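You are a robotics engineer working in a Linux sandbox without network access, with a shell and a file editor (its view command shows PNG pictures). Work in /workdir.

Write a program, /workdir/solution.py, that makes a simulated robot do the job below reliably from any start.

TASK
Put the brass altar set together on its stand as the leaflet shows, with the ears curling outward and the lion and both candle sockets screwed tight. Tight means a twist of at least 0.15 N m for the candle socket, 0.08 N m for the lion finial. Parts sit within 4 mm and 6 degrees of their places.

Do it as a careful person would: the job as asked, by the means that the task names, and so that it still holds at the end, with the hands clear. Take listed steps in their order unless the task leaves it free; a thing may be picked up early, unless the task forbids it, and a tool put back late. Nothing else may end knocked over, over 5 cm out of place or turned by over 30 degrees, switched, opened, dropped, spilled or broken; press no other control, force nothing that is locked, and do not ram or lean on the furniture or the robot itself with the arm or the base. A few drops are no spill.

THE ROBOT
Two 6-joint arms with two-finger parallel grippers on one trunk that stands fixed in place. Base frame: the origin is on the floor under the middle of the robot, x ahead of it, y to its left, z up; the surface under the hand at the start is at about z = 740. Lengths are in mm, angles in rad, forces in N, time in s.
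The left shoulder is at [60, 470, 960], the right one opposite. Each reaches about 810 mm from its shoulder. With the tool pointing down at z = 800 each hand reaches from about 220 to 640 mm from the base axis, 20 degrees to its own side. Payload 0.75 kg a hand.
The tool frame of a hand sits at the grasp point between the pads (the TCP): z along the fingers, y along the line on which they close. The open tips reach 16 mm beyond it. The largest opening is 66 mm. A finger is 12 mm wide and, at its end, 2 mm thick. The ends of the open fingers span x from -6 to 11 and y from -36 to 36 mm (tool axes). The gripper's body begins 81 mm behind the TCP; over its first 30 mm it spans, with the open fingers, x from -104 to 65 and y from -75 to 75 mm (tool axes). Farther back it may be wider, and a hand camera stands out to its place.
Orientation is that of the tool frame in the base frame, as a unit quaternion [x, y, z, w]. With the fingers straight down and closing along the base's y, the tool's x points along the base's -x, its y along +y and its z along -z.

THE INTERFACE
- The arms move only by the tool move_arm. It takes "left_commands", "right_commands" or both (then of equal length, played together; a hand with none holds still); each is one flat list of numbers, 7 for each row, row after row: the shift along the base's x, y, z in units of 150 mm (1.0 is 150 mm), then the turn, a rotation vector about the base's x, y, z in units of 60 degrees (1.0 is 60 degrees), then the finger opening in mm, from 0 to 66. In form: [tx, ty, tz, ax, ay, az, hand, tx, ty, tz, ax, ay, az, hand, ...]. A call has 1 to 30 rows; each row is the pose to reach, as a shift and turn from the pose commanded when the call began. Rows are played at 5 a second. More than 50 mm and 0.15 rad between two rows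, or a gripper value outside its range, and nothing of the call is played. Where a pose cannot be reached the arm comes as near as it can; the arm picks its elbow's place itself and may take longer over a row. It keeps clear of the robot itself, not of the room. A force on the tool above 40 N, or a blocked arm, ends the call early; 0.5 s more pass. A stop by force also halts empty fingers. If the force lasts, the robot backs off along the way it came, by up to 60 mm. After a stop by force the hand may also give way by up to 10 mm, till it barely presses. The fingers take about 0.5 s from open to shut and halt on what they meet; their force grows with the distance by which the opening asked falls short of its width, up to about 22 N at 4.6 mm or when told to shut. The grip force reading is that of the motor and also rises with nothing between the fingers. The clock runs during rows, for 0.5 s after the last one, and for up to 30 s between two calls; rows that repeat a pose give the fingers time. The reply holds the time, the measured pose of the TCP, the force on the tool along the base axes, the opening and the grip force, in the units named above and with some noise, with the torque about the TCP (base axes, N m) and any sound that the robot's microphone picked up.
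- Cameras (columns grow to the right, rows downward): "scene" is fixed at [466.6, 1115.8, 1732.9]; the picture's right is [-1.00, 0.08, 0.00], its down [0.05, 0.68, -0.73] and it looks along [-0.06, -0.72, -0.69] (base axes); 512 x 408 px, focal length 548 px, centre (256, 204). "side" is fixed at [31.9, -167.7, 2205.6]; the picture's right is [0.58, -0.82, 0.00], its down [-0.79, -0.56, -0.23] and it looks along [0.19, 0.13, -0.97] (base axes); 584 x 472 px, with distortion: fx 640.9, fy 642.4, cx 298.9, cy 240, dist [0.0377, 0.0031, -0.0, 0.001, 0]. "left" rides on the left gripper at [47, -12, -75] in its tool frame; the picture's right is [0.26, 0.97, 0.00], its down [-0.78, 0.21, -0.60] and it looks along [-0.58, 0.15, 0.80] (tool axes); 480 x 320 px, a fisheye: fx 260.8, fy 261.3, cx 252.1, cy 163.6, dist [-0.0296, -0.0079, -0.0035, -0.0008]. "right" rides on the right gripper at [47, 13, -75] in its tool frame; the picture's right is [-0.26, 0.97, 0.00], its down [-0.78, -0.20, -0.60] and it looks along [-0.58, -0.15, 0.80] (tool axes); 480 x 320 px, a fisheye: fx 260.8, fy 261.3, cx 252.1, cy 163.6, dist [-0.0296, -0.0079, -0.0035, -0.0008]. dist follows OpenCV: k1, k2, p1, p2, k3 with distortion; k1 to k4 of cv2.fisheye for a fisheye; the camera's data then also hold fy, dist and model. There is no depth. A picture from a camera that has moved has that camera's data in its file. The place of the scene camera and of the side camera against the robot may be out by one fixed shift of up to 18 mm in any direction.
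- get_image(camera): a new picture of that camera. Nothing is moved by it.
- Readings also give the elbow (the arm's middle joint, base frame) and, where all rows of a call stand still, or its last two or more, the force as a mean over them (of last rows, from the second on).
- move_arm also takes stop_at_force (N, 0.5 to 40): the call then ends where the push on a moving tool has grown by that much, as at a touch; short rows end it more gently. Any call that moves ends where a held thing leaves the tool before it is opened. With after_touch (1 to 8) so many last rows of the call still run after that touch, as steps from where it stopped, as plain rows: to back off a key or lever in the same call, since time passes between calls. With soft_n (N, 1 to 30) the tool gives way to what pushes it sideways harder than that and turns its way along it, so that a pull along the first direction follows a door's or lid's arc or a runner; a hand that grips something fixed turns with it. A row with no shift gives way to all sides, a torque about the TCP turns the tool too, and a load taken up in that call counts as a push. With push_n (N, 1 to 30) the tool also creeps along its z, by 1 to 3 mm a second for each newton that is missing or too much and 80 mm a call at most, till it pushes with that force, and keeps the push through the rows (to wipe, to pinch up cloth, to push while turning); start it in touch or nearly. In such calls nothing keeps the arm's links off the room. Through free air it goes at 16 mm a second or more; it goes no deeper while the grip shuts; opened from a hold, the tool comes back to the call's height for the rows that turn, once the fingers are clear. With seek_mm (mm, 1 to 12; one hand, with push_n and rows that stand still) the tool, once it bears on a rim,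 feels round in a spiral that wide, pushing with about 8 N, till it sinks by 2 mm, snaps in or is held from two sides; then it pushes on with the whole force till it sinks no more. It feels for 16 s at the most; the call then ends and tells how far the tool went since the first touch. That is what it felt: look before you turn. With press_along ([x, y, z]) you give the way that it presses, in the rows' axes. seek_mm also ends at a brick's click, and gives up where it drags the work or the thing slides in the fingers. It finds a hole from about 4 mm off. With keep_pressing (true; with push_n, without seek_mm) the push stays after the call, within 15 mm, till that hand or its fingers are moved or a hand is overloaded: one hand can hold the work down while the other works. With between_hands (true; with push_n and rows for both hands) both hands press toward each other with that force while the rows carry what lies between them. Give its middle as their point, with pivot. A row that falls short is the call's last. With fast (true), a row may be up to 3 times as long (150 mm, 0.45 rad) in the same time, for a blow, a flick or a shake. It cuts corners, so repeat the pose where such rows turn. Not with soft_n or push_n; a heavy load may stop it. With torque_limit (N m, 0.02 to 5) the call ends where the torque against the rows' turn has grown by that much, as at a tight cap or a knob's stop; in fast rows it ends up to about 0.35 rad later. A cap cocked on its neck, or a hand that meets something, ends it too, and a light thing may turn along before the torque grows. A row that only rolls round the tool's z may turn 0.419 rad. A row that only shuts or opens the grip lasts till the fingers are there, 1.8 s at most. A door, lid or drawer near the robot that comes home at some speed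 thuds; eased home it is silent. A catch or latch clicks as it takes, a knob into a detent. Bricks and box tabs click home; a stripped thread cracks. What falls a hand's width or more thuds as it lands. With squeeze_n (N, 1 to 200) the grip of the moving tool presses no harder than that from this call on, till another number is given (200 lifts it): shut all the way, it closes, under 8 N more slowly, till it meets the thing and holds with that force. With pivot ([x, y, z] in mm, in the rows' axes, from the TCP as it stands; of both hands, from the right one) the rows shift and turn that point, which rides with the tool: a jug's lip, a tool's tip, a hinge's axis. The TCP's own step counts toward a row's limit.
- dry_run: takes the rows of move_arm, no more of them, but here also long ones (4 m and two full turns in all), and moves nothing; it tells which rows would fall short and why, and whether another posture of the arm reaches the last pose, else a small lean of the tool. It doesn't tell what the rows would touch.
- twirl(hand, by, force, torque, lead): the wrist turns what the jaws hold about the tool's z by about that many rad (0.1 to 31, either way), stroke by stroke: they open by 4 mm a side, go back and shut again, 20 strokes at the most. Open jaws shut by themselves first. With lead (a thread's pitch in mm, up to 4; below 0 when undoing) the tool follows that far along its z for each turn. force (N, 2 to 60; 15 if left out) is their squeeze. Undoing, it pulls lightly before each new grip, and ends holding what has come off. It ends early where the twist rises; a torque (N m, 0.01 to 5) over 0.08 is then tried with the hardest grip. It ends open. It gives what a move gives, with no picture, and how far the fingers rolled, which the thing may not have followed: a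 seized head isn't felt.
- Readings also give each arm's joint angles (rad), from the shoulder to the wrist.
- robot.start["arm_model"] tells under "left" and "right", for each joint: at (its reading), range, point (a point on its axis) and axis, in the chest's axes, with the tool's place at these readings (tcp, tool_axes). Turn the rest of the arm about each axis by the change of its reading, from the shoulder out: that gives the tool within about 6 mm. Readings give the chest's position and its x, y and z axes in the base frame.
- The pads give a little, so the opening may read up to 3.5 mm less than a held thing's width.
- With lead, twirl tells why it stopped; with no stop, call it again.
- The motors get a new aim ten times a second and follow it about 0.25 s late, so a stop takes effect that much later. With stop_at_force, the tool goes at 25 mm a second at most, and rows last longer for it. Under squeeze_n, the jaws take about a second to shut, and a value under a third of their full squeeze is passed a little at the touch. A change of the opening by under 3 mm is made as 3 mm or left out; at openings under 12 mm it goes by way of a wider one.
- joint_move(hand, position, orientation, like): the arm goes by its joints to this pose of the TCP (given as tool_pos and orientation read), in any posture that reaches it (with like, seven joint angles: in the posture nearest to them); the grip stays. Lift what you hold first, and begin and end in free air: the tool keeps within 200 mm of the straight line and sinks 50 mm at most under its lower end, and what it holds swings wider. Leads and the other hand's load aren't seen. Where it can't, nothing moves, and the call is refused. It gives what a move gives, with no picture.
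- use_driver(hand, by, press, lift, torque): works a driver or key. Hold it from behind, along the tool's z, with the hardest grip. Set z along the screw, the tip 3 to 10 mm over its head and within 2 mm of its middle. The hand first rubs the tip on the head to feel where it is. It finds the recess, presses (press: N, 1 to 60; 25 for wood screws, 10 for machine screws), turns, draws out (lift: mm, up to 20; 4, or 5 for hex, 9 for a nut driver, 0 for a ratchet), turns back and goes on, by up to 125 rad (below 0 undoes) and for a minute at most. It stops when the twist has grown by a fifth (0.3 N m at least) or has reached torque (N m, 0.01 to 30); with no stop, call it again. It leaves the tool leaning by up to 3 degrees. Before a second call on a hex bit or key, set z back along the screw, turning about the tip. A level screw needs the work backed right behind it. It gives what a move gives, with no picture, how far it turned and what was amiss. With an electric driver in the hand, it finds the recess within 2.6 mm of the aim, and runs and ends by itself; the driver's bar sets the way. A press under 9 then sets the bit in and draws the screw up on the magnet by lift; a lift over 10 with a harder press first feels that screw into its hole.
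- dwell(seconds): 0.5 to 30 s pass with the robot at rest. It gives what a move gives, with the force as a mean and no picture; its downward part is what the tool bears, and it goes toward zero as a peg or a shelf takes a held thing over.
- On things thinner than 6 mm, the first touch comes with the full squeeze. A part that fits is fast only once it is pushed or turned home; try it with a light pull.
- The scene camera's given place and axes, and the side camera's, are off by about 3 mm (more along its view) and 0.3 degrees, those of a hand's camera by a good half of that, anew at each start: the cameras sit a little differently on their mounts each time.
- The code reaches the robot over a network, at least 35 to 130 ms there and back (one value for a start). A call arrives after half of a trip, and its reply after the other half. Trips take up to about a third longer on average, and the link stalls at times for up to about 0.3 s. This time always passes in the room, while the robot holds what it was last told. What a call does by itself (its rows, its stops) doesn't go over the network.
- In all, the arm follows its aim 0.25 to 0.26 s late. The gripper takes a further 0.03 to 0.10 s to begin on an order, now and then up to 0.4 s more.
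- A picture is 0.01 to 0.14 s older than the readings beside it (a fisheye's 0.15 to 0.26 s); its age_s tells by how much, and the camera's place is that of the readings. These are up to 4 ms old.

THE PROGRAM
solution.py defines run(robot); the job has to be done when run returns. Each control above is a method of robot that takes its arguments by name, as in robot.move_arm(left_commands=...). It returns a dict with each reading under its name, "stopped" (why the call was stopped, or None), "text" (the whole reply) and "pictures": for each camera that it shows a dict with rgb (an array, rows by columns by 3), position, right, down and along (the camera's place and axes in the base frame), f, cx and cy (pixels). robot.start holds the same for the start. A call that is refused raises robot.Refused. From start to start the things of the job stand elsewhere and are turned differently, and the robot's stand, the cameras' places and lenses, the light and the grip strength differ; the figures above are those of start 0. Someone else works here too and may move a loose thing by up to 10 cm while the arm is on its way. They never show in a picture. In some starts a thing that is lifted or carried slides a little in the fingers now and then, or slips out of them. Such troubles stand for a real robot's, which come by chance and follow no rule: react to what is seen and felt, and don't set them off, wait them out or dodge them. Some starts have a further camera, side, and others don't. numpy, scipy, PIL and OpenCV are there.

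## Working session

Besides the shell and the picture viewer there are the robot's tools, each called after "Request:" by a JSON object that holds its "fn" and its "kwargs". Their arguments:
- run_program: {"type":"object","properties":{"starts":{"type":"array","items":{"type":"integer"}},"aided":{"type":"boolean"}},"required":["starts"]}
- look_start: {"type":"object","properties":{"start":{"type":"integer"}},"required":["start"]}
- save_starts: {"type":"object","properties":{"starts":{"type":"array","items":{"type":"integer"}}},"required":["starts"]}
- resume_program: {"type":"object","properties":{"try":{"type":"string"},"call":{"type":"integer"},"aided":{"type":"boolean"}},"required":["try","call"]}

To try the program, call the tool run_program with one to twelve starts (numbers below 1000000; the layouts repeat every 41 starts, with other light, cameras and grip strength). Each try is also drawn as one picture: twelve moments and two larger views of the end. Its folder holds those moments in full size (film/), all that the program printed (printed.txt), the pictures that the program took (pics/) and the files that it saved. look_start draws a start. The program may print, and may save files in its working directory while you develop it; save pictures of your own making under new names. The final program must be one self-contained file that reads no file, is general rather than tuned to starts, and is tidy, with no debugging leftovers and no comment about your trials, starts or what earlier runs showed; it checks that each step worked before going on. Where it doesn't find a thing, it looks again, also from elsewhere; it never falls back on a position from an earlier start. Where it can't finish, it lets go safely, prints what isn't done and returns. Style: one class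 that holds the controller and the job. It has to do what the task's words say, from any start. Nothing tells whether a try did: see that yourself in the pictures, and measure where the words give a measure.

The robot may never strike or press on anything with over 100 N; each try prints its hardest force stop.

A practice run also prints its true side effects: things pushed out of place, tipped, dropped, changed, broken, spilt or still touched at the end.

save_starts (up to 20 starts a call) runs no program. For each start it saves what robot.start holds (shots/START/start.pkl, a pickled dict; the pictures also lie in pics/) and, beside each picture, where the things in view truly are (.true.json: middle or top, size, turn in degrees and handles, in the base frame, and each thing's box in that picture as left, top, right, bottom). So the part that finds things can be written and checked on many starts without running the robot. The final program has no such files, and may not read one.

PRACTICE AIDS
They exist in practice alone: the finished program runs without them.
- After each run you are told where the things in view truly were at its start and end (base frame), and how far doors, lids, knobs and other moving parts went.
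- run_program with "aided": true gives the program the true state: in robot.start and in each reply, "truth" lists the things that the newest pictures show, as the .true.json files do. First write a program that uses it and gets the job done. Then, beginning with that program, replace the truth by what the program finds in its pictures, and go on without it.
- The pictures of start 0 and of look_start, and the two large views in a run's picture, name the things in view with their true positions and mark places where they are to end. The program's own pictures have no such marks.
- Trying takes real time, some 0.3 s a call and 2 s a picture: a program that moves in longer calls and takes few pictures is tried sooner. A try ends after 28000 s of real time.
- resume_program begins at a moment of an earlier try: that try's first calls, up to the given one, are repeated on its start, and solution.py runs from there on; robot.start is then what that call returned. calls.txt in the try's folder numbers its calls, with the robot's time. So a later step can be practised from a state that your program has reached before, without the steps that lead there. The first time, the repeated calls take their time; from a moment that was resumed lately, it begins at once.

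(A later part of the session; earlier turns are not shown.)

```bash
cd /workdir && sed -n 1,270p src/e_job.py
```

```text
from b_see import *
from d_parts import *

# ---------------------------------------------------------------- the controller and the job

ARM_DOUBT = np.r_[np.array([1.2, 0.6, 0.7, 3.2, 2.5, 3.0]) * DEG, spread((0.4, 0.5, 0.05), (7, 3.5, 1.2)),
                  spread(0.25, (1.5, 1.5, 2.8))]  # joints' zeros, the shoulder's mount, the camera's mount
ROUNDING = 0.032 * DEG  # of the joints' readings
COUNTS = {"stand": 1, "rack": 1, "burner": 1, "ear": 2, "lid": 1, "lion": 1, "foot": 2, "baluster": 2, "catcher": 2,
          "sleeve": 2, "socket": 2, "candle": 2}
RELAY_COST = 2.5
MISHAPS = 4
PADS = at(2.5, 0, 10)
SLIDE = spread((2, 15, 3), (7, 0.7, 7))  # how far a thing may shift between the pads
CELL = 4.0
GRID = np.stack(np.meshgrid(np.arange(100, 1000, CELL), np.arange(-700, 850, CELL), indexing="ij"), -1)


class AltarJob:
    """Holds what is known of the arms and the parts, moves the arms and does the job."""

    def __init__(self, robot):
        self.robot = robot
        self.rng = np.random.default_rng(1)
        self.arms = [Rec(hand=hand, span=np.arange(24) + 24 * i, error=np.zeros(24), held=None, hold=None,
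                         read=np.zeros(6), opening=66.0, press=0.0, way_out=[], trim=np.zeros(12),
                         trim_cov=np.diag(np.full(18, 0.07 * DEG) ** 2))
                     for i, hand in enumerate(HANDS)]
        kinds = [kind for kind, count in COUNTS.items() for _ in range(count)]
        self.things = [Rec(kind=kind, form=KINDS[kind], span=np.arange(6) + 48 + 6 * i, T=np.eye(4), holder=None,
                           lost=True, seat=None, fit=None, proof=0.0, missed=0) for i, kind in enumerate(kinds)]
        self.cov = np.diag(np.r_[ARM_DOUBT, np.zeros(6), ARM_DOUBT, np.zeros(6), np.ones(6 * len(kinds))] ** 2)
        self.seats = seats_on(self.things[0])
        self.room, self.bare, self.ghosts, self.shunned = None, None, [], []
        self.note(robot.start)
        for arm in self.arms:
            arm.mount = inverse(self.tool(arm)) @ read_camera(robot.start["pictures"][arm.hand]).given
            self.forget_aim(arm)

    def all_of(self, kind):
        return [thing for thing in self.things if thing.kind == kind]

    # ------------------------------------------------------------ readings and motion

    def note(self, reply):
        """Keeps the readings of a reply. The tool's place refines the rounded joint angles."""
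        for arm in self.arms:
            q = np.array(reply[arm.hand + "_joint angles"])[JOINTS] * SENSE[arm.hand]
            if abs(q - arm.read).max() > 0.04 * DEG:
                links = frames(SHOULDER[arm.hand], q)
                J = (adjoint(pose(-links[-1][:3, 3])) @ joint_twists(links))[3:]
                miss = np.array(reply[arm.hand + "_tool_pos"]) - links[-1][:3, 3]
                arm.read, arm.q = q, q + J.T @ np.linalg.solve(J @ J.T + 1e5 * np.eye(3), miss)
                self.new_stance(arm)
            arm.gap, arm.squeeze = reply[arm.hand + "_finger_gap"], reply[arm.hand + "_grip_force"]
            arm.force = np.array(reply.get(arm.hand + "_mean force", reply[arm.hand + "_ft_force"]))
            arm.torque = np.array(reply[arm.hand + "_torque"])
        return reply

    def new_stance(self, arm):
        """Forgets what pictures have told of the rounding of an arm's readings."""
        span = arm.span[18:]
        arm.error[18:], self.cov[span], self.cov[:, span] = 0, 0, 0
        self.cov[span, span] = ROUNDING ** 2

    def links(self, arm, q=None, error=None):
        """Where the links truly are at these readings."""
        error = arm.error if error is None else error
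        return frames(SHOULDER[arm.hand] @ nudge(error[6:12]), (arm.q if q is None else q) + error[:6] + error[18:])

    def tool(self, arm, q=None):
        return self.links(arm, q)[-1]

    def joints(self, arm, T):
        """The readings at which the tool truly has these poses."""
        return joints_for(inverse(SHOULDER[arm.hand] @ nudge(arm.error[6:12])) @ T, 1) - arm.error[:6]

    def where(self, thing):
        return thing.T if thing.holder is None else self.tool(thing.holder) @ thing.T

    def give(self, arm, q):
        """How far the joints sag at these angles, and how far they trail their aim when they slide."""
        torques = weight_torques(q, (arm.held.form.kg if arm.held else 0.0) - arm.press / 9.81)
        return SAG * torques + arm.trim[:6], np.maximum(friction_band(torques) + arm.trim[6:], 0.03 * DEG)

    def aimed(self, arm):
        """The joint angles that the motors aim at."""
        options = [joints_for(inverse(SHOULDER[arm.hand]) @ arm.aim, flip) for flip in (1, -1)]
        q = min(options, key=lambda option: abs(option - arm.q).sum())
        swing = q[3] - arm.q[3] if abs(arm.q[4]) < 8 * DEG else 0.0
        return q + np.array([0, 0, 0, -1, 0, 1]) * swing

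    def send(self, arm, aims, opening=None, **options):
        """Plays tool poses, as the robot reckons them, row by row. Returns why it stopped, if it did."""
        arm.opening = arm.opening if opening is None else float(np.clip(opening, 0, 66))
        for first in range(0, len(aims), 30):
            chunk = aims[first:first + 30]
            rows = np.c_[(chunk[:, :3, 3] - arm.aim[:3, 3]) / 150,
                         twist_of(chunk @ inverse(arm.aim))[:, :3] / (60 * DEG), np.full(len(chunk), arm.opening)]
            reply = self.note(self.robot.move_arm(**{arm.hand + "_commands": rows.ravel().tolist()}, **options))
            arm.aim = chunk[-1]
            if reply["stopped"] or "out of reach" in reply["text"]:
                self.forget_aim(arm)
                self.say("stopped:", (reply["stopped"] or reply["text"].split("out of reach")[1])[:90])  # dev
                if arm.held and "left the tool" in reply["text"]:
                    self.note(self.robot.dwell(seconds=1.0))
                self.check_grip(arm)
                return reply["stopped"] or "out of reach"
        self.check_grip(arm)
        return None

    def check_grip(self, arm):
        thing = arm.held
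        if thing and arm.gap < 0.3 * arm.hold.width:
            thing.T, thing.holder, thing.lost, arm.held = self.where(thing), None, True, None
            raise RuntimeError(f"the {thing.kind} slipped out of the fingers")

    def forget_aim(self, arm):
        """After a call that moved the aim by itself, takes it to be where the arm would rest as it stands."""
        arm.press = 0.0
        arm.aim = frames(SHOULDER[arm.hand], arm.q - self.give(arm, arm.q)[0])[-1]
        arm.trim_cov[12:, 12:] += np.diag(spread(1.0, 5.0) ** 2)

    def play(self, arm, path, opening=None, learn=True, rest=2, **options):
        """Takes the joints through rows of angles, aiming past them by their sag and friction."""
        path = np.r_[arm.q[None], path]
        sag, band = self.give(arm, path)
        sides = [np.clip((self.aimed(arm) - arm.q + sag[0]) / band[0], -1, 1)]
        for step in np.diff(path, axis=0):
            sides.append(np.clip(sides[-1] + step / (0.07 * DEG), -1, 1))
        aims = frames(SHOULDER[arm.hand], (path - sag + np.array(sides) * band)[1:])[-1]
        lead = twist_of(inverse(arm.aim) @ aims[0])
        extra = int(max(length(lead[:3]) / 0.14, length(lead[3:]) / 45))
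        aims = np.r_[between(arm.aim, aims[0], np.arange(1, extra + 1) / (extra + 1)), aims, aims[[-1] * rest]]
        stopped = self.send(arm, aims, opening, **options)
        arm.trim_cov[:6, :6] += np.diag(np.minimum(0.002 * abs(path[-1] - path[0]) + 0.005 * DEG, 0.07 * DEG) ** 2)
        if learn and not stopped and abs(arm.q - path[-1]).max() < 5 * DEG:
            sliding = (abs(sides[-1]) > 0.99) & (abs(path[-1] - path[max(0, len(path) - 4)]) > 0.25 * DEG)
            self.learn(arm, arm.q - path[-1], sides[-1], np.where(sliding, 0.04 * DEG, 0.6 * band[-1]))
        return stopped

    def learn(self, arm, miss, sides, loose):
        """Corrects the joints' sag and friction, and the aim that the robot holds, by how far a move missed."""
        links = frames(SHOULDER[arm.hand], arm.q)
        J = adjoint(pose(-links[-1][:3, 3])) @ joint_twists(links)
        J[:3] = links[-1][:3, :3].T @ J[:3]
        spill = np.linalg.pinv(J)
        H = np.c_[np.eye(6), -np.diag(sides), spill]
        noise = spill * spread(0.13, 0.45) ** 2 @ spill.T + np.diag(loose ** 2)
        gain = arm.trim_cov @ H.T @ np.linalg.inv(H @ arm.trim_cov @ H.T + noise)
        change = gain @ miss
        arm.trim, arm.aim = arm.trim + change[:12], pose(change[15:]) @ arm.aim @ pose(turn=change[12:15])
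        arm.trim_cov -= gain @ H @ arm.trim_cov

    def paced(self, arm, way, speed):
        """Rows along a dense way of joint angles, at a speed in mm a row, eased at both ends."""
        poses = self.tool(arm, way)
        moves = twist_of(inverse(poses[:-1]) @ poses[1:])
        effort = np.max([length(moves[:, 3:]), 310 * length(moves[:, :3]), 200 * abs(np.diff(way, axis=0)).max(1)], 0)
        marks = np.r_[0, np.cumsum(effort + 1e-6)]
        count = 1
        while True:
            pace = np.minimum(np.minimum(0.4 * np.arange(1, count + 1), 0.2 * np.arange(count, 0, -1) ** 1.5), 1)
            if pace.sum() * speed >= marks[-1]:
                spots = np.cumsum(pace) / pace.sum() * marks[-1]
                return np.stack([np.interp(spots, marks, column) for column in way.T], -1)
            count += 1

    def line(self, arm, *goals, speed=20.0, **options):
        """Takes the tool straight from each true pose to the next."""
        poses = [between(*ends, np.linspace(0, 1, 25)) for ends in zip((self.tool(arm), *goals), goals)]
        way = np.unwrap(self.joints(arm, np.concatenate(poses)), axis=0)
        return self.play(arm, self.paced(arm, np.clip(way, LOWER, UPPER), speed), **options)

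    def swing(self, arm, stops, speed=36.0, **options):
        """Takes the joints straight from each set of angles to the next."""
        stops = np.array([arm.q, *stops])
        marks = np.linspace(0, len(stops) - 1, 60 * len(stops))
        way = np.stack([np.interp(marks, np.arange(len(stops)), column) for column in stops.T], -1)
        stopped = self.play(arm, self.paced(arm, way, speed), **options)
        if not stopped and abs(arm.q - stops[-1]).max() > 25 * DEG:
            self.say("REPOSE", arm.q / DEG, stops / DEG)  # dev
            self.repose(arm, stops[-1])
        return stopped

    def repose(self, arm, q):
        """Goes to these joint angles where rows have left the wrist in another posture."""
        T, like = frames(SHOULDER[arm.hand], q)[-1], np.zeros(7)
        like[JOINTS] = q * SENSE[arm.hand]
        try:
            self.note(self.robot.joint_move(hand=arm.hand, position=T[:3, 3].tolist(), like=like.tolist(),
                                            orientation=Rotation.from_matrix(T[:3, :3]).as_quat().tolist()))
        except self.robot.Refused:
            return
        arm.aim = T
        self.play(arm, q[None], learn=False, rest=2)

    def fingers(self, arm, opening, rows=3, **options):
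        return self.send(arm, arm.aim[None].repeat(rows, 0), opening, **options)

    # ------------------------------------------------------------ the filter

    def picture(self, arm):
        cam = read_camera(self.robot.get_image(camera=arm.hand)["pictures"][arm.hand])
        links = frames(SHOULDER[arm.hand], arm.q)
        J = adjoint(inverse(links[-1])) @ joint_twists(links) / spread(0.03, 0.1)[:, None]
        miss = twist_of(inverse(links[-1]) @ cam.given @ inverse(arm.mount)) / spread(0.03, 0.1)
        arm.q = arm.q + np.linalg.solve(J.T @ J + np.eye(6) / (0.05 * DEG) ** 2, J.T @ miss)
        cam.arm, cam.stances = arm, [Rec(arm=a, q=a.q, gap=a.gap, read=a.read) for a in (arm, self.other(arm))]
        return self.pose_camera(cam)

    def pose_camera(self, cam, without=None):
        """Gives a picture its camera's true pose, and the bodies that may hide something in it."""
        tools = [self.tool(stance.arm, stance.q) for stance in cam.stances]
        cam.T = tools[0] @ cam.arm.mount @ nudge(cam.arm.error[12:18])
        back = inverse(cam.T)
        cam.bodies = [(finger, back @ tool @ at(y=side * stance.gap / 2))
                      for tool, stance in zip(tools, cam.stances) for finger, side in zip(FINGERS, (1, -1))]
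        cam.bodies += [(t.form.mesh, back @ self.where(t)) for t in self.things if not t.lost and t is not without]
        return cam

    def put(self, thing, T, doubt, holder=None, frame=None):
        """Sets a thing's pose, in the base frame or in a tool's, and the doubt of it in a frame."""
        frame = pose(carry(T, thing.form.mesh.middle * UP)) if frame is None else frame
        A = adjoint(inverse(T) @ frame) * doubt
        self.cov[thing.span], self.cov[:, thing.span] = 0, 0
        self.cov[np.ix_(thing.span, thing.span)] = A @ A.T + 1e-12 * np.eye(6)
        thing.T, thing.holder, thing.lost, thing.missed = T, holder, False, 0

    def loosen(self, things, doubt, frame=None):
        """Allows that some things have moved a little as one, in a frame or about the foot of the first."""
        frame = pose(things[0].T[:3, 3]) if frame is None else frame
        A = np.concatenate([adjoint(inverse(thing.T) @ frame) * doubt for thing in things])
        span = np.concatenate([thing.span for thing in things])
        self.cov[np.ix_(span, span)] += A @ A.T

    def belief(self):
        return self.cov.copy(), [arm.error.copy() for arm in self.arms], [(thing.T, thing.fit) for thing in self.things]

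    def believe(self, belief):
        self.cov = belief[0].copy()
        for arm, error in zip(self.arms, belief[1]):
            arm.error = error.copy()
        for thing, entry in zip(self.things, belief[2]):
            thing.T, thing.fit = entry

    def in_view(self, cam, things, y):
        """The fingers and things in the camera's frame after the change y of the filter's state and of each body's
        own misfit; and how their twists follow y."""
        arm, carriers, entries = cam.arm, {None: (np.eye(4), np.zeros((6, len(y))))}, []
        for stance in cam.stances:
            hand, span = stance.arm.hand, stance.arm.span
            links, moves = self.links(stance.arm, stance.q, stance.arm.error + y[span]), np.zeros((6, len(y)))
            moves[:, span[:6]] = moves[:, span[18:]] = joint_twists(links)
            moves[:, span[6:12]] = adjoint(SHOULDER[hand])
            carriers[hand] = links[-1], moves
            entries += [(finger, hand, at(y=side * stance.gap / 2), None) for finger, side in zip(FINGERS, (1, -1))]
        entries += [(t.form.mesh, t.holder and t.holder.hand, t.T @ nudge(y[t.span]), t.span) for t in things]
        tool, eye_moves = carriers[arm.hand][0], carriers[arm.hand][1].copy()
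        eye = tool @ arm.mount @ nudge((arm.error + y[arm.span])[12:18])
        eye_moves[:, arm.span[12:18]] = adjoint(eye)
        bodies, blocks = [], []
        for index, (shape, hand, T, span) in enumerate(entries):
            T, own = carriers[hand][0] @ T, len(self.cov) + 6 * index + np.arange(6)
            block = adjoint(inverse(T)) @ (carriers[hand][1] - eye_moves)
            block[:, own] = np.eye(6)
            if span is not None:
                block[:, span] = np.eye(6)
            bodies.append((shape, inverse(eye) @ T @ nudge(y[own])))
            blocks.append(block)
```

```bash
cd /workdir && sed -n 271,520p src/e_job.py
```

```text
        return bodies, np.concatenate(blocks)

    @staticmethod
    def misfit(cam, shape, T, floor):
        """The covariance of the twist by which a body's outline may seem to be off in one picture."""
        sight = shape.middle - inverse(T)[:3, 3]
        pixel = length(sight) / cam.f[0]
        shift = floor + 0.2 * pixel
        A = adjoint(pose(shape.middle)) * np.r_[np.full(3, shift / shape.radius), np.full(3, shift)]
        depth = np.r_[0, 0, 0, sight * 0.25 * pixel / shape.radius]
        return A @ A.T + np.outer(depth, depth)

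    def absorb(self, cam, only=None, turn=(0, 0, 0), with_fingers=False):
        """Corrects the arms' errors and the things' poses by the edges in a picture, or by those of some things."""
        stale = cam.stances[0].read is not cam.arm.read
        if stale:
            self.new_stance(cam.arm)
        self.pose_camera(cam)
        things = [thing for thing in self.things if not thing.lost]
        size, count = len(self.cov), len(things) + 4
        self.cov[cam.arm.span[:18], cam.arm.span[:18]] += (0.006 * ARM_DOUBT) ** 2
        prior = block_diag(self.cov, *[self.misfit(cam, *body, 0.08 if index > 3 else 0.8)
                                       for index, body in enumerate(cam.bodies)])
        y = np.zeros(len(prior))
        y[cam.arm.span[12:15]] = turn
        wanted = [k for k, thing in enumerate(things, 4) if only is None or any(thing is other for other in only)]
        for index in wanted:
            things[index - 4].fit = None
        for reach, lenient, shrink in ((12, 0.05, (1, 0.7, 0.5)), (7, 0.15, (0.4, 0.25, 0.15)), (4, 0.3, (0.1, 0, 0))):
            bodies, A = self.in_view(cam, things, y)
            e = visible_edges(cam, bodies, [0, 1] * with_fingers + wanted)
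            if e is None:
                return
            find_edges(cam, e, reach, lenient)
            J = np.zeros((len(e.x), count, 6))
            J[np.arange(len(e.x)), e.body] = np.c_[cross(e.x, e.normal), e.normal] / e.size[:, None]
            J, spread_of = J.reshape(len(e.x), -1), prior @ A.T
            S, start = A @ spread_of, A @ y
            wide = np.minimum(np.sqrt(((J @ S) * J).sum(1)) * 1.5, 6.0)
            worth = np.minimum(1, (60 + 0.1 * np.bincount(e.body)) / (np.bincount(e.body) + 1))[e.body]  # errors are shared
            for share in shrink:
                sigma = np.hypot(share * wide, 0.9)
                offsets, trust = match(e, J @ (A @ y - start), sigma)
                weighted = J.T * worth * trust / sigma ** 2
                solver = np.linalg.inv(np.eye(len(S)) + weighted @ J @ S)
                y = spread_of @ (solver @ (weighted @ (offsets + J @ start)))
        self.cov -= spread_of[:size] @ solver @ weighted @ J @ spread_of[:size].T
        self.cov = (self.cov + self.cov.T) / 2
        for arm in self.arms:
            arm.error = arm.error + y[arm.span]
        for index, thing in enumerate(things, 4):
            thing.T = thing.T @ nudge(y[thing.span])
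            mine = some(e, (e.body == index) & e.marked)
            if len(mine.x) >= 12:
                gain, seen = contrast(cam, mine, bodies[index][1], 1.7 * np.median(mine.size))
                thing.fit = gain / seen if seen >= max(12, len(mine.x) / 2) else None
        if stale:
            self.new_stance(cam.arm)
        self.pose_camera(cam)

    # ------------------------------------------------------------ finding things

    def ground(self, spots):
        """The height of the table, or of the stand on it, at some spots."""
        stand = self.things[0]
        local = carry(inverse(stand.T), np.concatenate([spots, 0 * spots[..., :1]], -1))
        return TABLE_Z + STAND_TOP * ((abs(local[..., :2]) < (190, 58)).all(-1) & (not stand.lost))

    def table_map(self, cams, stuffs, height):
        """For each cell at a height over the ground: in how many pictures it shows the stuffs, and is in view."""
        points = np.concatenate([GRID, self.ground(GRID)[..., None] + height], -1)
        like, free = np.zeros((2, len(cams), *GRID.shape[:2]), np.float32)
        for k, cam in enumerate(cams):
            X = carry(inverse(cam.T), points)
            uv = project(cam, X)
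            free[k] = open_at(cam, uv) & (length(X) < 2.6 * (cam.T[2, 3] - TABLE_Z))
            like[k] = sum(stuff_at(cam, stuff, uv) for stuff in stuffs) * free[k]
        likely = like.sum(0) > 0.25 * free.sum(0)
        for k, cam in enumerate(cams):
            asked = likely & (free[k] > 0)
            X = carry(inverse(cam.T), points[asked])
            depth, stuff = first_hit(cam.bodies[2:], unit(X))
            free[k][asked] = (depth > length(X)) & ~np.isin(stuff, stuffs)
        return (like * free).sum(0), free.sum(0)

    def blobs(self, cams, stuffs, height, split):
        """Middle and area of each patch of some stuffs that no known thing accounts for, or of each of its lobes."""
        shown, seen = self.table_map(cams, stuffs, height)
        mask = ndimage.binary_opening(shown > (0.5 if split else 0.62) * seen + 0.1, np.ones((2, 2)))
        labels, count = ndimage.label(mask)
        if split and count:
            depth = ndimage.gaussian_filter(ndimage.distance_transform_edt(mask), 1.0)
            peaks, count = ndimage.label(mask & (depth == ndimage.maximum_filter(depth, 5)))
            labels = peaks[tuple(ndimage.distance_transform_edt(peaks == 0, return_indices=True)[1])] * mask
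        found = [GRID[labels == k] for k in range(1, count + 1)]
        return [Rec(middle=cells.mean(0), area=len(cells) * CELL ** 2) for cells in found if len(cells) > 6]

    def best_views(self, cams, point, count):
        """The pictures that show a point from nearest."""
        def rank(cam):
            X = carry(inverse(cam.T), point + 22 * np.r_[np.eye(3), -np.eye(3)[:2]])
            return length(X).mean() / (open_at(cam, project(cam, X)).mean() ** 3 + 1e-3)

        return [cam for cam in sorted(cams, key=rank)[:count] if rank(cam) < 2500]

    def recognise(self, cams, form, middle, reach=14.0):
        """The best pose of a kind of part at rest near a spot, and its score."""
        tries = []
        for rest in form.rests:
            upright = lean_of(rest) < 0.1
            steps = 1 if upright and form.turns > 2 else 10 // (form.turns if upright else 1)
            for step in range(steps):
                frame = at(*middle, self.ground(middle), step * 36 * DEG)
                wide = spread((0, 0, 22 * (steps > 1)), (reach, reach, 0))
                tries.append(best_pose(cams[:3], form.mesh, frame @ rest, frame, wide, self.rng, 2, 120) + (wide,))
        refined = [best_pose(cams, form.mesh, T, pose(carry(T, form.mesh.middle)), 0.4 * wide, self.rng, 3, 100)
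                   for T, _, wide in sorted(tries, key=lambda entry: -entry[1])[:2]]
        return max(refined, key=lambda entry: entry[1])

    def search(self, cams, split=False):
        """Looks in these pictures for the things that are lost."""
        for stuffs, height in (((PINE, RED), 20), ((BRASS,), 7), ((RED,), 6)):
            wanted = [t for t in self.things if t.lost and np.bincount(t.form.mesh.stuff).argmax() == stuffs[0]]
            if not wanted:
                continue
            offers = []
            for blob in self.blobs([self.pose_camera(cam) for cam in cams], stuffs, height, split):
                blob.views = self.best_views(cams, np.r_[blob.middle, self.ground(blob.middle) + 15], 5)
                for kind in sorted({thing.kind for thing in wanted}):
                    size = np.ptp(KINDS[kind].mesh.V, axis=0)
                    if blob.views and (0.5 if kind == "rack" else 0.15) < blob.area / (size[0] * size[1]) < 6:
                        offers.append((*self.recognise(blob.views, KINDS[kind], blob.middle), kind, blob))
            for T, score, kind, blob in sorted(offers, key=lambda offer: -offer[1]):
                thing = next((t for t in wanted if t.lost and t.kind == kind), None)
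                if thing and score > 0.4 and blob.views and self.confirm(blob.views, thing, T):
                    blob.views = []
                    if kind == "rack":
                        self.fill_rack(cams, thing)

    def confirm(self, cams, thing, T):
        """Takes a lost thing to rest at about a pose, if the edges in these pictures bear that out."""
        before = self.belief()
        self.set_down(thing, T, 3.0)
        for cam in cams:
            self.absorb(cam, [thing])
        thing.lost = self.borne_out(cams, thing) < 0.3
        T = thing.T
        self.believe(before)
        if not thing.lost:
            self.set_down(thing, T, 2.0)
        return not thing.lost

    def borne_out(self, cams, thing):
        return np.mean([support(self.pose_camera(cam, thing), thing.form.mesh, self.where(thing)) for cam in cams])

    def set_down(self, thing, T, doubt):
        """Notes that a thing rests at a pose, to within so many mm sideways."""
        upright = lean_of(T) < 0.1
        yaw = 0.01 if upright and thing.form.turns > 2 else min(2 * doubt / thing.form.mesh.radius / DEG, 8)
        tilt = 0.15 if upright else 4
        self.put(thing, T, spread((tilt, tilt, yaw), (doubt, doubt, 0.15 if upright else 1.0)), frame=pose(T[:3, 3]))

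    def fill_rack(self, cams, rack):
        """Finds which way round the rack stands and what stands in its slots."""
        views = self.best_views([self.pose_camera(cam) for cam in cams], carry(rack.T, (0, 0, 50)), 5)
        options = []
        for R in (rack.T, rack.T @ at(yaw=np.pi)):
            found = []
            for kind, x in RACK_SLOTS:
                slot = R @ at(x, 0, RACK_FLOOR)
                found.append(max((best_pose(views, KINDS[kind].mesh, slot @ at(yaw=yaw), slot, spread(1, (3, 3, 0)),
                                            self.rng, 2, 60) + (slot @ at(yaw=yaw), kind) for yaw in (0, np.pi)),
                                 key=lambda entry: entry[1]))
            options.append((sum(entry[1] for entry in found), R, found))
        _, R, found = max(options, key=lambda option: option[0])
        self.set_down(rack, R, 3.0)
        for _, score, slot, kind in found:
            thing = next((t for t in self.all_of(kind) if t.lost), None)
            if thing and score > 0.3:
                self.put(thing, slot, spread((2, 2, 3 if kind == "ear" else 0.01), (2, 2, 0.2)), frame=slot)

    def find_stand(self, cams):
        """Finds the stand in pictures whose cameras are not yet known well, and from it the arms' errors."""
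        stand = self.all_of("stand")[0]
        shown, seen = self.table_map(cams, (WOOD, RED), STAND_TOP)
        share = (shown / (seen + 1)).astype(np.float32)
        best = (0, None)
        for yaw in np.arange(0, 180, 5) * DEG:
            spots = abs(np.stack(np.mgrid[-50:51, -50:51], -1) * CELL @ at(yaw=yaw)[:2, :2])
            votes = cv2.filter2D(share, -1, (spots < (190, 58)).all(-1).astype(np.float32), borderType=0)
            if votes.max() > best[0]:
                best = (votes.max(), at(*GRID[np.unravel_index(votes.argmax(), votes.shape)], TABLE_Z, yaw))
        if best[1] is None:
            return False
        self.set_down(stand, best[1], 25.0)
        good = 0
        for cam in sorted(cams, key=lambda cam: -self.share_in_view(cam, stand)):
            if self.share_in_view(cam, stand) > 0.35:
                self.pose_camera(cam, stand)
                doubt = np.sqrt(np.diag(self.cov)[cam.arm.span[3:6]].sum()) / DEG
                T, score = best_pose([cam], stand.form.mesh, stand.T, cam.T, spread(min(3 * doubt + 2, 13), 0),
                                     self.rng, 5, 900)
                if score > 0.35:
                    self.absorb(cam, None, twist_of(inverse(cam.T) @ stand.T @ inverse(T) @ cam.T)[:3], True)
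                    good += (stand.fit or 0) > 0.5
        return good >= 4

    def share_in_view(self, cam, thing):
        points = carry(inverse(self.pose_camera(cam).T) @ thing.T, thing.form.balls[:, :3])
        return open_at(cam, project(cam, points)).mean()

    def reabsorb(self, cams):
        """Fits everything to these pictures anew, starting from what is known."""
        self.cov[:48], self.cov[:, :48] = 0, 0
        self.cov[:48, :48] = np.diag(np.tile(np.r_[0.4 * ARM_DOUBT, np.full(6, ROUNDING)], 2) ** 2)
        for thing in self.things:
            if not thing.lost:
                self.loosen([thing], spread((0, 0, 1 if thing.form.turns <= 2 else 0), (2, 2, 0)))
        for cam in cams:
            self.absorb(cam, with_fingers=True)

    def map_room(self, cams):
        """Finds where the table is bare, and how far each spot over it is from things that aren't of the job."""
        cells = GRID[::2, ::2]
        levels = (np.arange(42) + 0.5) * 2 * CELL
        points = np.concatenate([cells, np.full(cells.shape[:2] + (1,), TABLE_Z)], -1)

        def sight(spots):
            shown, seen = np.zeros(spots.shape[:-1]), np.zeros(spots.shape[:-1])
            for cam in cams:
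                uv = project(cam, carry(inverse(cam.T), spots))
                free = open_at(cam, uv) & (stuff_at(cam, BRASS, uv) < 0.5)
                shown, seen = shown + free * (stuff_at(cam, TEAL, uv) > 0.7), seen + free
            return shown > np.minimum(0.3 * seen, 1), seen

        bare, seen = sight(points)
        hull = cv2.convexHull(np.argwhere(ndimage.binary_opening(bare, iterations=4))[:, ::-1].astype(np.int32))
        table = cv2.fillConvexPoly(np.zeros(bare.shape, np.uint8), hull, 1) > 0
        apart = clearance(pose(points + 5 * UP), np.zeros((1, 4)), self.solids(), 60.0)
        covered = ndimage.binary_opening(~bare & (seen > 1) & (apart > 10), np.ones((3, 3)))
        taken = ndimage.binary_opening(ndimage.binary_erosion(table, iterations=3) & covered & (apart > 30), iterations=2)
        taken = ndimage.binary_dilation(taken, iterations=4, mask=covered)
        filled = np.zeros(bare.shape + levels.shape, bool)
        filled[taken] = np.cumsum(sight(points[taken][:, None] + levels[:, None] * UP)[0], axis=1) < 2
        self.room = ndimage.distance_transform_edt(~filled, 2 * CELL).astype(np.float32)
        self.bare = ndimage.distance_transform_edt(table & ~taken, 2 * CELL)
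```

```bash
cd /workdir && cat src/f_plan.py
```

```text
    # ------------------------------------------------------------ planning

    def solids(self, without=()):
        """The solids of the things that stand about."""
        return self.ghosts + [entry for thing in self.things for entry in placed(thing.form.solids, thing.T)
                              if not (thing.lost or thing.holder or any(thing is other for other in without))]

    def fixed_solids(self, arm, parked=False):
        """The table, the robot's platform and the other arm, as it stands or at its rest."""
        other = self.other(arm)
        links = self.links(other, REST * MIRROR[other.hand] if parked else None)
        limbs = [(links[5] @ at(-20, 0, -105), np.array([88, 78, 122]), 30)]
        limbs += [(links[link] @ at(z=150), np.array([55, 55, 195]), 55) for link in (1, 2)]
        return [solid(2000, 2000, 0, TABLE_Z)] + ROBOT_SOLIDS + limbs

    def free_space(self, T, balls, solids):
        """For each pose, how far balls that ride on it are from the solids and from things that aren't of the job."""
        cells = np.rint((carry(T, balls[:, :3]) - np.r_[GRID[0, 0], TABLE_Z + CELL]) / (2 * CELL)).astype(int)
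        room = self.room[tuple(np.moveaxis(np.clip(cells, 0, np.array(self.room.shape) - 1), -1, 0))]
        return np.minimum(clearance(T, balls, solids), (room - balls[:, 3] - CELL).min(-1))

    def strain(self, arm, P, load=0.0):
        """How awkward tool poses are for an arm's joints, and for its shoulder's motor under a load."""
        q = self.joints(arm, P)
        ends = (ramp(q - LOWER, *MARGINS[0]) + ramp(UPPER - q, *MARGINS[1])).sum(-1) + ramp(wrist_lead(q), 65, 100)
        if load > 0.2:
            ends = ends + ramp(SHOULDER_LIMIT - weight_torques(q, load)[..., 1], 0.4, 1.8)
        return 1.5 * ends + 2 * ramp(q[..., 4], 7 * DEG, 28 * DEG) + 0.15 * q[..., 3] ** 2 + 0.03 * q[..., 5] ** 2

    def crowding(self, arm, P, opening, thing, bases):
        """How closely the arm passes other things at these tool poses; the fingers may be near the thing's bases."""
        fixed, others = self.fixed_solids(arm, True), self.solids([thing, *bases])
        below = [entry for base in bases for entry in placed(base.form.solids, base.T)]
        cost = 2 * ramp(self.free_space(P, GRIPPER_BALLS, fixed + others + below), 3, 25)
        rows = np.flatnonzero(np.isfinite(cost))
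        P, fingers = P[rows], finger_balls(opening)
        links = self.links(arm, self.joints(arm, P))
        cost[rows] += (2 * ramp(self.free_space(P, fingers, others + fixed[1:]), 1.5, 14)
                       + 0.5 * ramp(clearance(P, fingers, below + fixed[:1]), 0, 5)
                       + sum(ramp(self.free_space(links[link], balls, fixed + others + below), 8, 35)
                             for link, balls in LINK_BALLS))
        return cost

    def grip_costs(self, arm, thing, places, holds, rise, bases=(), keep=24, lifted=True):
        """The cost of each hold at each place, and of the way up from it, for each of the places' like turns."""
        P = places[:, None] @ np.array([hold.T for hold in holds])[:, None]
        stages = [(0, 0), (rise + 20, 0), (35, 35), (17, 17)] + [(h, 0) for h in np.arange(25, rise + 10, 30)]
        cost = self.strain(arm, P, thing.form.kg * lifted)
        for stage in stages[1:3]:
            rows = np.isfinite(cost)
            cost[rows] = np.maximum(cost[rows], self.strain(arm, raised(P[rows], *stage)))
        cost[cost > np.sort(cost, -1)[..., min(keep, cost.shape[-1]) - 1, None]] = np.inf
        widths, worst = np.array([hold.width for hold in holds])[:, None], np.zeros(cost.shape)
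        for width, stage in itertools.product(np.unique(widths), stages):
            rows = np.isfinite(cost + worst) & (widths == width)
            if rows.any():
                worst[rows] = np.maximum(worst[rows], self.crowding(arm, raised(P[rows], *stage), opening_for(width),
                                                                    thing, bases))
        return cost + worst

    def goal(self, seat):
        if seat.base is None:
            return seat.T
        return (seat.base.thing.T if seat.base.thing else self.goal(seat.base)) @ seat.T

    def turns_at(self, seat, thing):
        """The ways in which a thing may be turned in a seat."""
        count = 24 if thing.form.thread and seat.base else thing.form.turns
        return at(yaw=np.arange(count) * 2 * np.pi / count)

    def bases_of(self, seat):
        """The things under a seat."""
        bases = [] if seat.base is None else [seat.base.thing] + self.bases_of(seat.base)
        return bases + [s.thing for s in self.seats if seat.base is s.base and s.done and s.T[2, 3] < seat.T[2, 3]]

    def pick_costs(self, arm, thing):
        places = thing.T @ at(yaw=np.arange(thing.form.turns) * 2 * np.pi / thing.form.turns)
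        bases, rise = (self.bases_of(thing.seat), thing.seat.rise) if thing.seat else ([], 15)
        bases = bases + [rack for rack in self.all_of("rack") if not rack.lost and thing.kind in ("ear", "candle")]
        return self.grip_costs(arm, thing, places[None], thing.form.holds, rise, bases)[0], places

    def seat_costs(self, arm, thing, seat, holds):
        places = self.goal(seat) @ self.turns_at(seat, thing)
        return self.grip_costs(arm, thing, places[None], holds, seat.rise, self.bases_of(seat))[0]

    def spare_places(self, thing, count):
        """Poses at which a thing could be set down on the table."""
        form = thing.form
        cells = GRID[::2, ::2][self.bare > form.mesh.radius + 15]
        cells = cells[(cells[:, 0] > 240) & (length(cells - (400, 0)) < 520)]
        cells = cells[self.rng.permutation(len(cells))[:12 * count]]
        apart = clearance(at(*cells.T, TABLE_Z + 10), np.zeros((1, 4)), self.solids([thing]), 150.0)
        cells = cells[apart > form.footing + 22][:count]
        rests = np.array(form.rests[:3 if form.turns == 1 else 1])
        yaws = self.rng.uniform(0, 2 * np.pi, len(cells))
        return at(*cells.T, TABLE_Z, yaws) @ rests[self.rng.integers(len(rests), size=len(cells))]

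    def relay_costs(self, thing, holds):
        """Places on the table, and what each hold costs each arm there."""
        places = self.spare_places(thing, 60 if thing.form.turns > 2 else 240)
        turned = places[:, None] @ at(yaw=np.arange(thing.form.turns) * 2 * np.pi / thing.form.turns)
        costs = [self.grip_costs(arm, thing, turned, holds, 15, keep=2).min(2) for arm in self.arms]
        return places, np.stack(costs, 1)

    def swap_costs(self, thing, holds):
        """Poses in the air, and for each pair of a left and a right hold the best pose to change hands and its cost."""
        count = 1500
        poses = pose(self.rng.uniform((280, -200, 860), (560, 250, 1060), (count, 3)),
                     Rotation.from_quat(self.rng.normal(size=(count, 4))).as_rotvec())
        tools, solids = np.array([hold.T for hold in holds]), self.solids([thing])
        costs = []
        for arm in self.arms:
            P = poses @ tools[:, None]
            cost = self.strain(arm, P)
            cost[cost > 1.5] = np.inf
            rows = np.isfinite(cost)
            cost[rows] += self.strain(arm, raised(P[rows], 0, 45)) + ramp(self.free_space(
                P[rows], np.r_[GRIPPER_BALLS[::2], finger_balls(30)[::4]], solids + self.fixed_solids(arm)[:-3]), 35, 40)
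            costs.append(cost + 0.004 * (poses[:, 2, 3] - 860))
        balls = [np.r_[GRIPPER_BALLS + [0, 0, 0, 10], finger_balls(opening_for(hold.width)), finger_balls(hold.width)]
                 for hold in holds]
        spots = [carry(hold.T, b[:, :3]) for hold, b in zip(holds, balls)]
        total, best = np.full((2, len(holds), len(holds)), np.inf)
        for h, k in itertools.product(range(len(holds)), repeat=2):
            both = costs[0][h] + costs[1][k]
            if tools[h, :3, 2] @ tools[k, :3, 2] < 0.2 and both.min() < 3:
                apart = (cdist(spots[h], spots[k]) - balls[h][:, 3:] - balls[k][:, 3]).min()
                total[h, k], best[h, k] = both.min() + ramp(apart, 3, 10), both.argmin()
        return poses[np.where(np.isfinite(total), best, 0).astype(int)], total

    def slide_leg(self, thing, ends):
        """The best way to drag a heavy thing straight along the table, to where it can be lifted."""
        form, count = thing.form, 400
        moves = at(*self.rng.uniform(-260, 260, (2, count)), 0, self.rng.normal(0, 15, count) * DEG)
        places = about(pose(thing.T[:3, 3]), moves) @ thing.T
        ways = np.array([between(thing.T, place, np.linspace(0, 1, 16)) for place in places])
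        cells = np.rint((ways[:, -1, :2, 3] - GRID[0, 0]) / (2 * CELL)).astype(int)
        space = self.free_space(ways[:, 1:], form.balls, self.solids([thing]) + ROBOT_SOLIDS).min(1)
        keep = (space > 5) & (self.bare[tuple(np.clip(cells, 0, np.array(self.bare.shape) - 1).T)] > 45)
        ways, turns = ways[keep], at(yaw=np.arange(form.turns) * 2 * np.pi / form.turns)
        onward = np.min([self.grip_costs(arm, thing, ways[:, -1, None] @ turns, form.holds, 15).min(2)
                         + np.minimum(end, RELAY_COST + 2) for arm, end in zip(self.arms, ends)], (0, 2))
        onward += (RELAY_COST + ramp(space[keep], 5, 20) + 0.005 * length(moves[keep, :3, 3])
                   + 2 * abs(yaw_of(moves[keep])))
        legs = [Rec(cost=np.inf)]
        for arm, turn in itertools.product(self.arms, turns):
            costs = self.grip_costs(arm, thing, ways[:, ::5] @ turn, form.drags, -10, lifted=False).max(2)
            costs += onward[:, None] + [hold.cost + self.shun(thing, arm, hold) for hold in form.drags]
            for p, h in np.argwhere(costs <= costs.min(initial=1e3))[:1]:
                legs.append(Rec(cost=costs[p, h], arm=arm, hold=form.drags[h], slide=(turn, ways[p, -1])))
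        return min(legs, key=lambda leg: leg.cost)

    def shun(self, thing, arm, hold):
        """The cost of a grip for the times that it has failed."""
        return 0.7 * sum(entry[0] is thing and entry[1] is arm and entry[2] is hold for entry in self.shunned)

    def plan(self, thing, seat, relay=True):
        """The cheapest way for a thing to its seat: straight, or with changes of grip on the table or in the air.
        Gives the cost and the first leg: its arm and hold, and the seat, or the pose and hold to change hands in.
        Without a seat, the thing is to go where it can still be taken when the parts before it are in place."""
        holds = list(thing.form.holds)
        own = np.array([hold.cost for hold in holds])
        if thing.holder:
            holds.append(Rec(T=inverse(thing.T), width=thing.holder.hold.width))
            own, picks = np.r_[own, np.inf], np.full((2, len(holds)), np.inf)
            picks[HANDS.index(thing.holder.hand), -1] = 0
        else:
            ghosts, self.ghosts = self.ghosts, []
            picks = np.array([self.pick_costs(arm, thing)[0].min(1) + own for arm in self.arms])
            self.ghosts = ghosts
        picks += [[self.shun(thing, arm, hold) for hold in holds] for arm in self.arms]
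        ends = np.array([self.seat_costs(arm, thing, seat, holds).min(1) if seat else np.full(len(holds), np.inf)
                         for arm in self.arms])
        a, h = np.unravel_index(np.argmin(picks + ends), picks.shape)
        legs = [Rec(cost=picks[a, h] + ends[a, h], arm=self.arms[a], hold=holds[h], seat=seat)]
        if relay and legs[0].cost > RELAY_COST + 1.5:
            places, there = self.relay_costs(thing, holds)
            poses, swaps = self.swap_costs(thing, holds)
            swaps = np.array([swaps, swaps.T]) + (RELAY_COST if seat and thing.form.kg < 0.2 else np.inf)
            way = RELAY_COST + 0.002 * length(places[:, :3, 3] - self.where(thing)[:3, 3])
            onward = ends if seat else np.zeros(ends.shape)
            for _ in range(3):
                by_table = there + (way + (there + own + onward).min((1, 2)))[:, None, None]
                by_air = swaps + (own + onward[::-1])[:, None]
                onward = np.minimum(onward, np.minimum(by_table.min(0, initial=np.inf), by_air.min(2)))
            if len(places):
                p, a, h = np.unravel_index(np.argmin(by_table + picks), by_table.shape)
                spot = Rec(kind=thing.kind, base=None, T=places[p], rise=0.0, play=2.0, rest=0.0)
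                legs.append(Rec(cost=by_table[p, a, h] + picks[a, h], arm=self.arms[a], hold=holds[h], seat=spot))
            a, h, k = np.unravel_index(np.argmin(by_air + picks[..., None]), by_air.shape)
            legs.append(Rec(cost=by_air[a, h, k] + picks[a, h], arm=self.arms[a], hold=holds[h],
                            swap=(poses[(h, k)[::1 - 2 * a]], holds[k])))
            if thing.form.kg > 0.2 and not (thing.holder or thing.seat) and lean_of(thing.T) < 0.1:
                legs.append(self.slide_leg(thing, ends))
        return min(legs, key=lambda leg: leg.cost)

    def best_stroke(self, seat):
        """The arm, the hold and the falling yaws, 5 degrees apart, of the best stroke for screwing a part."""
        thing, options = seat.thing, []
        yaws = -np.arange(144) * 5 * DEG
        places = pose(thing.T[:3, 3]) @ at(yaw=yaws)
        for arm in self.arms:
            costs = self.grip_costs(arm, thing, places[None, :72], thing.form.thread.holds, -10, self.bases_of(seat), 72)
            for hold, cost in zip(thing.form.thread.holds, np.tile(costs[0], 2)):
                smooth = np.r_[False, abs(np.diff(self.joints(arm, places @ hold.T), axis=0)).max(1) < 16 * DEG]
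                for limit in (1.5, 2.5, 4.0):
                    first = 0
                    for k in range(144):
                        if cost[k] > limit or not smooth[k]:
                            first = k + 1
                        elif k - first >= 8:
                            options.append((30 / (k - first) + 0.35 * limit + 2 * hold.cost, arm, hold, yaws[first:k + 1]))
        if not options:
            raise RuntimeError(f"no hand can turn the {thing.kind}")
        return min(options, key=lambda option: option[0])[1:]

    def route(self, arm, q, opening):
        """The shortest of some ways to these joint angles that keeps clear of everything, and its room to spare.
        An empty hand keeps high; a load stays low."""
        balls = np.r_[GRIPPER_BALLS, finger_balls(arm.gap if arm.held else max(opening, arm.gap))]
        if arm.held:
            balls = np.r_[balls, np.c_[carry(arm.held.T, arm.held.form.balls[:, :3]), arm.held.form.balls[:, 3]]]
        solids, lift = self.solids() + self.fixed_solids(arm), np.array([0, -1, 0.15, 0, 0.85, 0]) * DEG
        ways = [[arm.q + a * lift, q + b * lift] for a, b in itertools.product((0, 3, 6, 10, 15, 22, 30), repeat=2)]
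        ways += [[end + self.rng.uniform(0, 35) * lift + self.rng.normal(0, size, 6) * [4, 6, 12, 10, 15, 15] * DEG
                  for end in (arm.q, q)] for size in np.linspace(0.3, 2, 120)]
        ways = [np.array([arm.q, *np.clip(way, *ROOMY), q]) for way in ways]
        best = (-np.inf, None)
        for stops in sorted(ways, key=lambda way: length(np.diff(way, axis=0) * [3, 3, 2, 1, 1, 0.5]).sum()):
            count = np.ceil(length(np.diff(stops, axis=0) * [3, 3, 2, 1, 1, 0.6]) / (6 * DEG)).astype(int) + 1
            way = np.concatenate([np.linspace(*ends, n) for *ends, n in zip(stops, stops[1:], count)])
            links = self.links(arm, way)
            space = np.min([self.free_space(links[link], b, solids) for link, b in LINK_BALLS + [(5, balls)]]
                           + [wrist_lead(way) - 45], 0)
            height = (carry(links[5], balls[:, :3])[..., 2] - balls[:, 3]).min(1) - TABLE_Z
            first, last = (length(links[5][:, :3, 3] - links[5][end, :3, 3]) for end in (0, -1))
            spare = space + 3 - np.minimum(np.minimum(space[0] + 0.15 * first, space[-1] + 0.15 * last), 28)
            if not arm.held:
                wanted = np.minimum(np.minimum(height[0] + 0.6 * first, height[-1] + 0.6 * last), 190)
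                spare = np.minimum(spare, 0.05 * (height - wanted + 30))
            best = max(best, (spare.min() + 3 * min(space.min() - min(space[0], space[-1], 3), 0), stops[1:]),
                       key=lambda entry: entry[0])
            if best[0] >= 0:
                break
        return best

    def travel(self, arm, q, opening=None):
        opening = arm.opening if opening is None else opening
        spare, stops = self.route(arm, q, opening)
        if spare < -3: self.say("travel spare", round(spare, 1))  # dev
        if spare < -20:
            raise RuntimeError(f"the {arm.hand} arm has no free way")
        if self.swing(arm, stops, 24.0 if arm.held else 36.0, opening=opening):
            raise RuntimeError(f"the {arm.hand} arm was stopped on its way")

    def other(self, arm):
        return self.arms[arm is self.arms[0]]

    def park(self, arm):
        if abs(arm.q - REST * MIRROR[arm.hand]).max() > 6 * DEG:
            self.travel(arm, REST * MIRROR[arm.hand])

    def viewpoint(self, arm, points, shunned=(), steep=0.0, nearest=140.0):
        """Joint angles, with a free way there, at which an arm's camera shows some points well: from across the
        shunned lines of sight, and with a sight that falls by about so much. None if there are none."""
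        count, middle = 8000, np.mean(points, 0)
        sight = unit(self.rng.normal(size=(count, 3)))
        sight[:, 2] = -abs(sight[:, 2])
        far = self.rng.uniform(nearest, nearest + 300, count)
        right = unit(cross(sight, self.rng.normal(size=(count, 3))))
        eye = pose(middle - far[:, None] * sight)
        eye[:, :3, :3] = np.stack([right, cross(sight, right), sight], -1)
        P = eye @ pose(turn=(-14 * DEG, 0, 0)) @ inverse(arm.mount)
        q = self.joints(arm, P)
        cost = 0.5 * self.strain(arm, P) + far / 80 + 4 * (sight[:, 2] + steep) ** 2
        cost[((q < ROOMY[0]) | (q > ROOMY[1])).any(1)] = np.inf
        cost += sum(3 * (sight @ line) ** 2 for line in shunned)
        order = np.argsort(cost)[:500]
        order = order[np.isfinite(cost[order])]
        P, eye, cost = P[order], eye[order, :3, 3], cost[order]
        solids, q = self.solids() + self.fixed_solids(arm), self.joints(arm, P)
        links, other = self.links(arm, q), self.other(arm)
        for link, balls in LINK_BALLS + [(5, np.r_[GRIPPER_BALLS, finger_balls(66)])]:
            cost += ramp(self.free_space(links[link], balls, solids), 25, 40)
        balls = np.r_[GRIPPER_BALLS, finger_balls(other.gap)]
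        spots = carry(self.tool(other), balls[:, :3])
        for point in points:
            rays = unit(eye - point)
            reach = np.clip((spots - point) @ rays.T, 0, 500)
            miss = length((spots - point)[:, None] - reach[..., None] * rays) - balls[:, 3:]
            marks = pose(point + rays[:, None] * np.arange(16, 220, 6)[:, None])
            hidden = (miss.min(0) < 1) | (clearance(marks, np.zeros((1, 4)), self.solids(), 5.0).min(1) < 0)
            cost += 6.0 * hidden / len(points)
        return next((q[k] for k in np.argsort(cost)[:6] if np.isfinite(cost[k]) and self.route(arm, q[k], 66)[0] > -8),
                    None)
```

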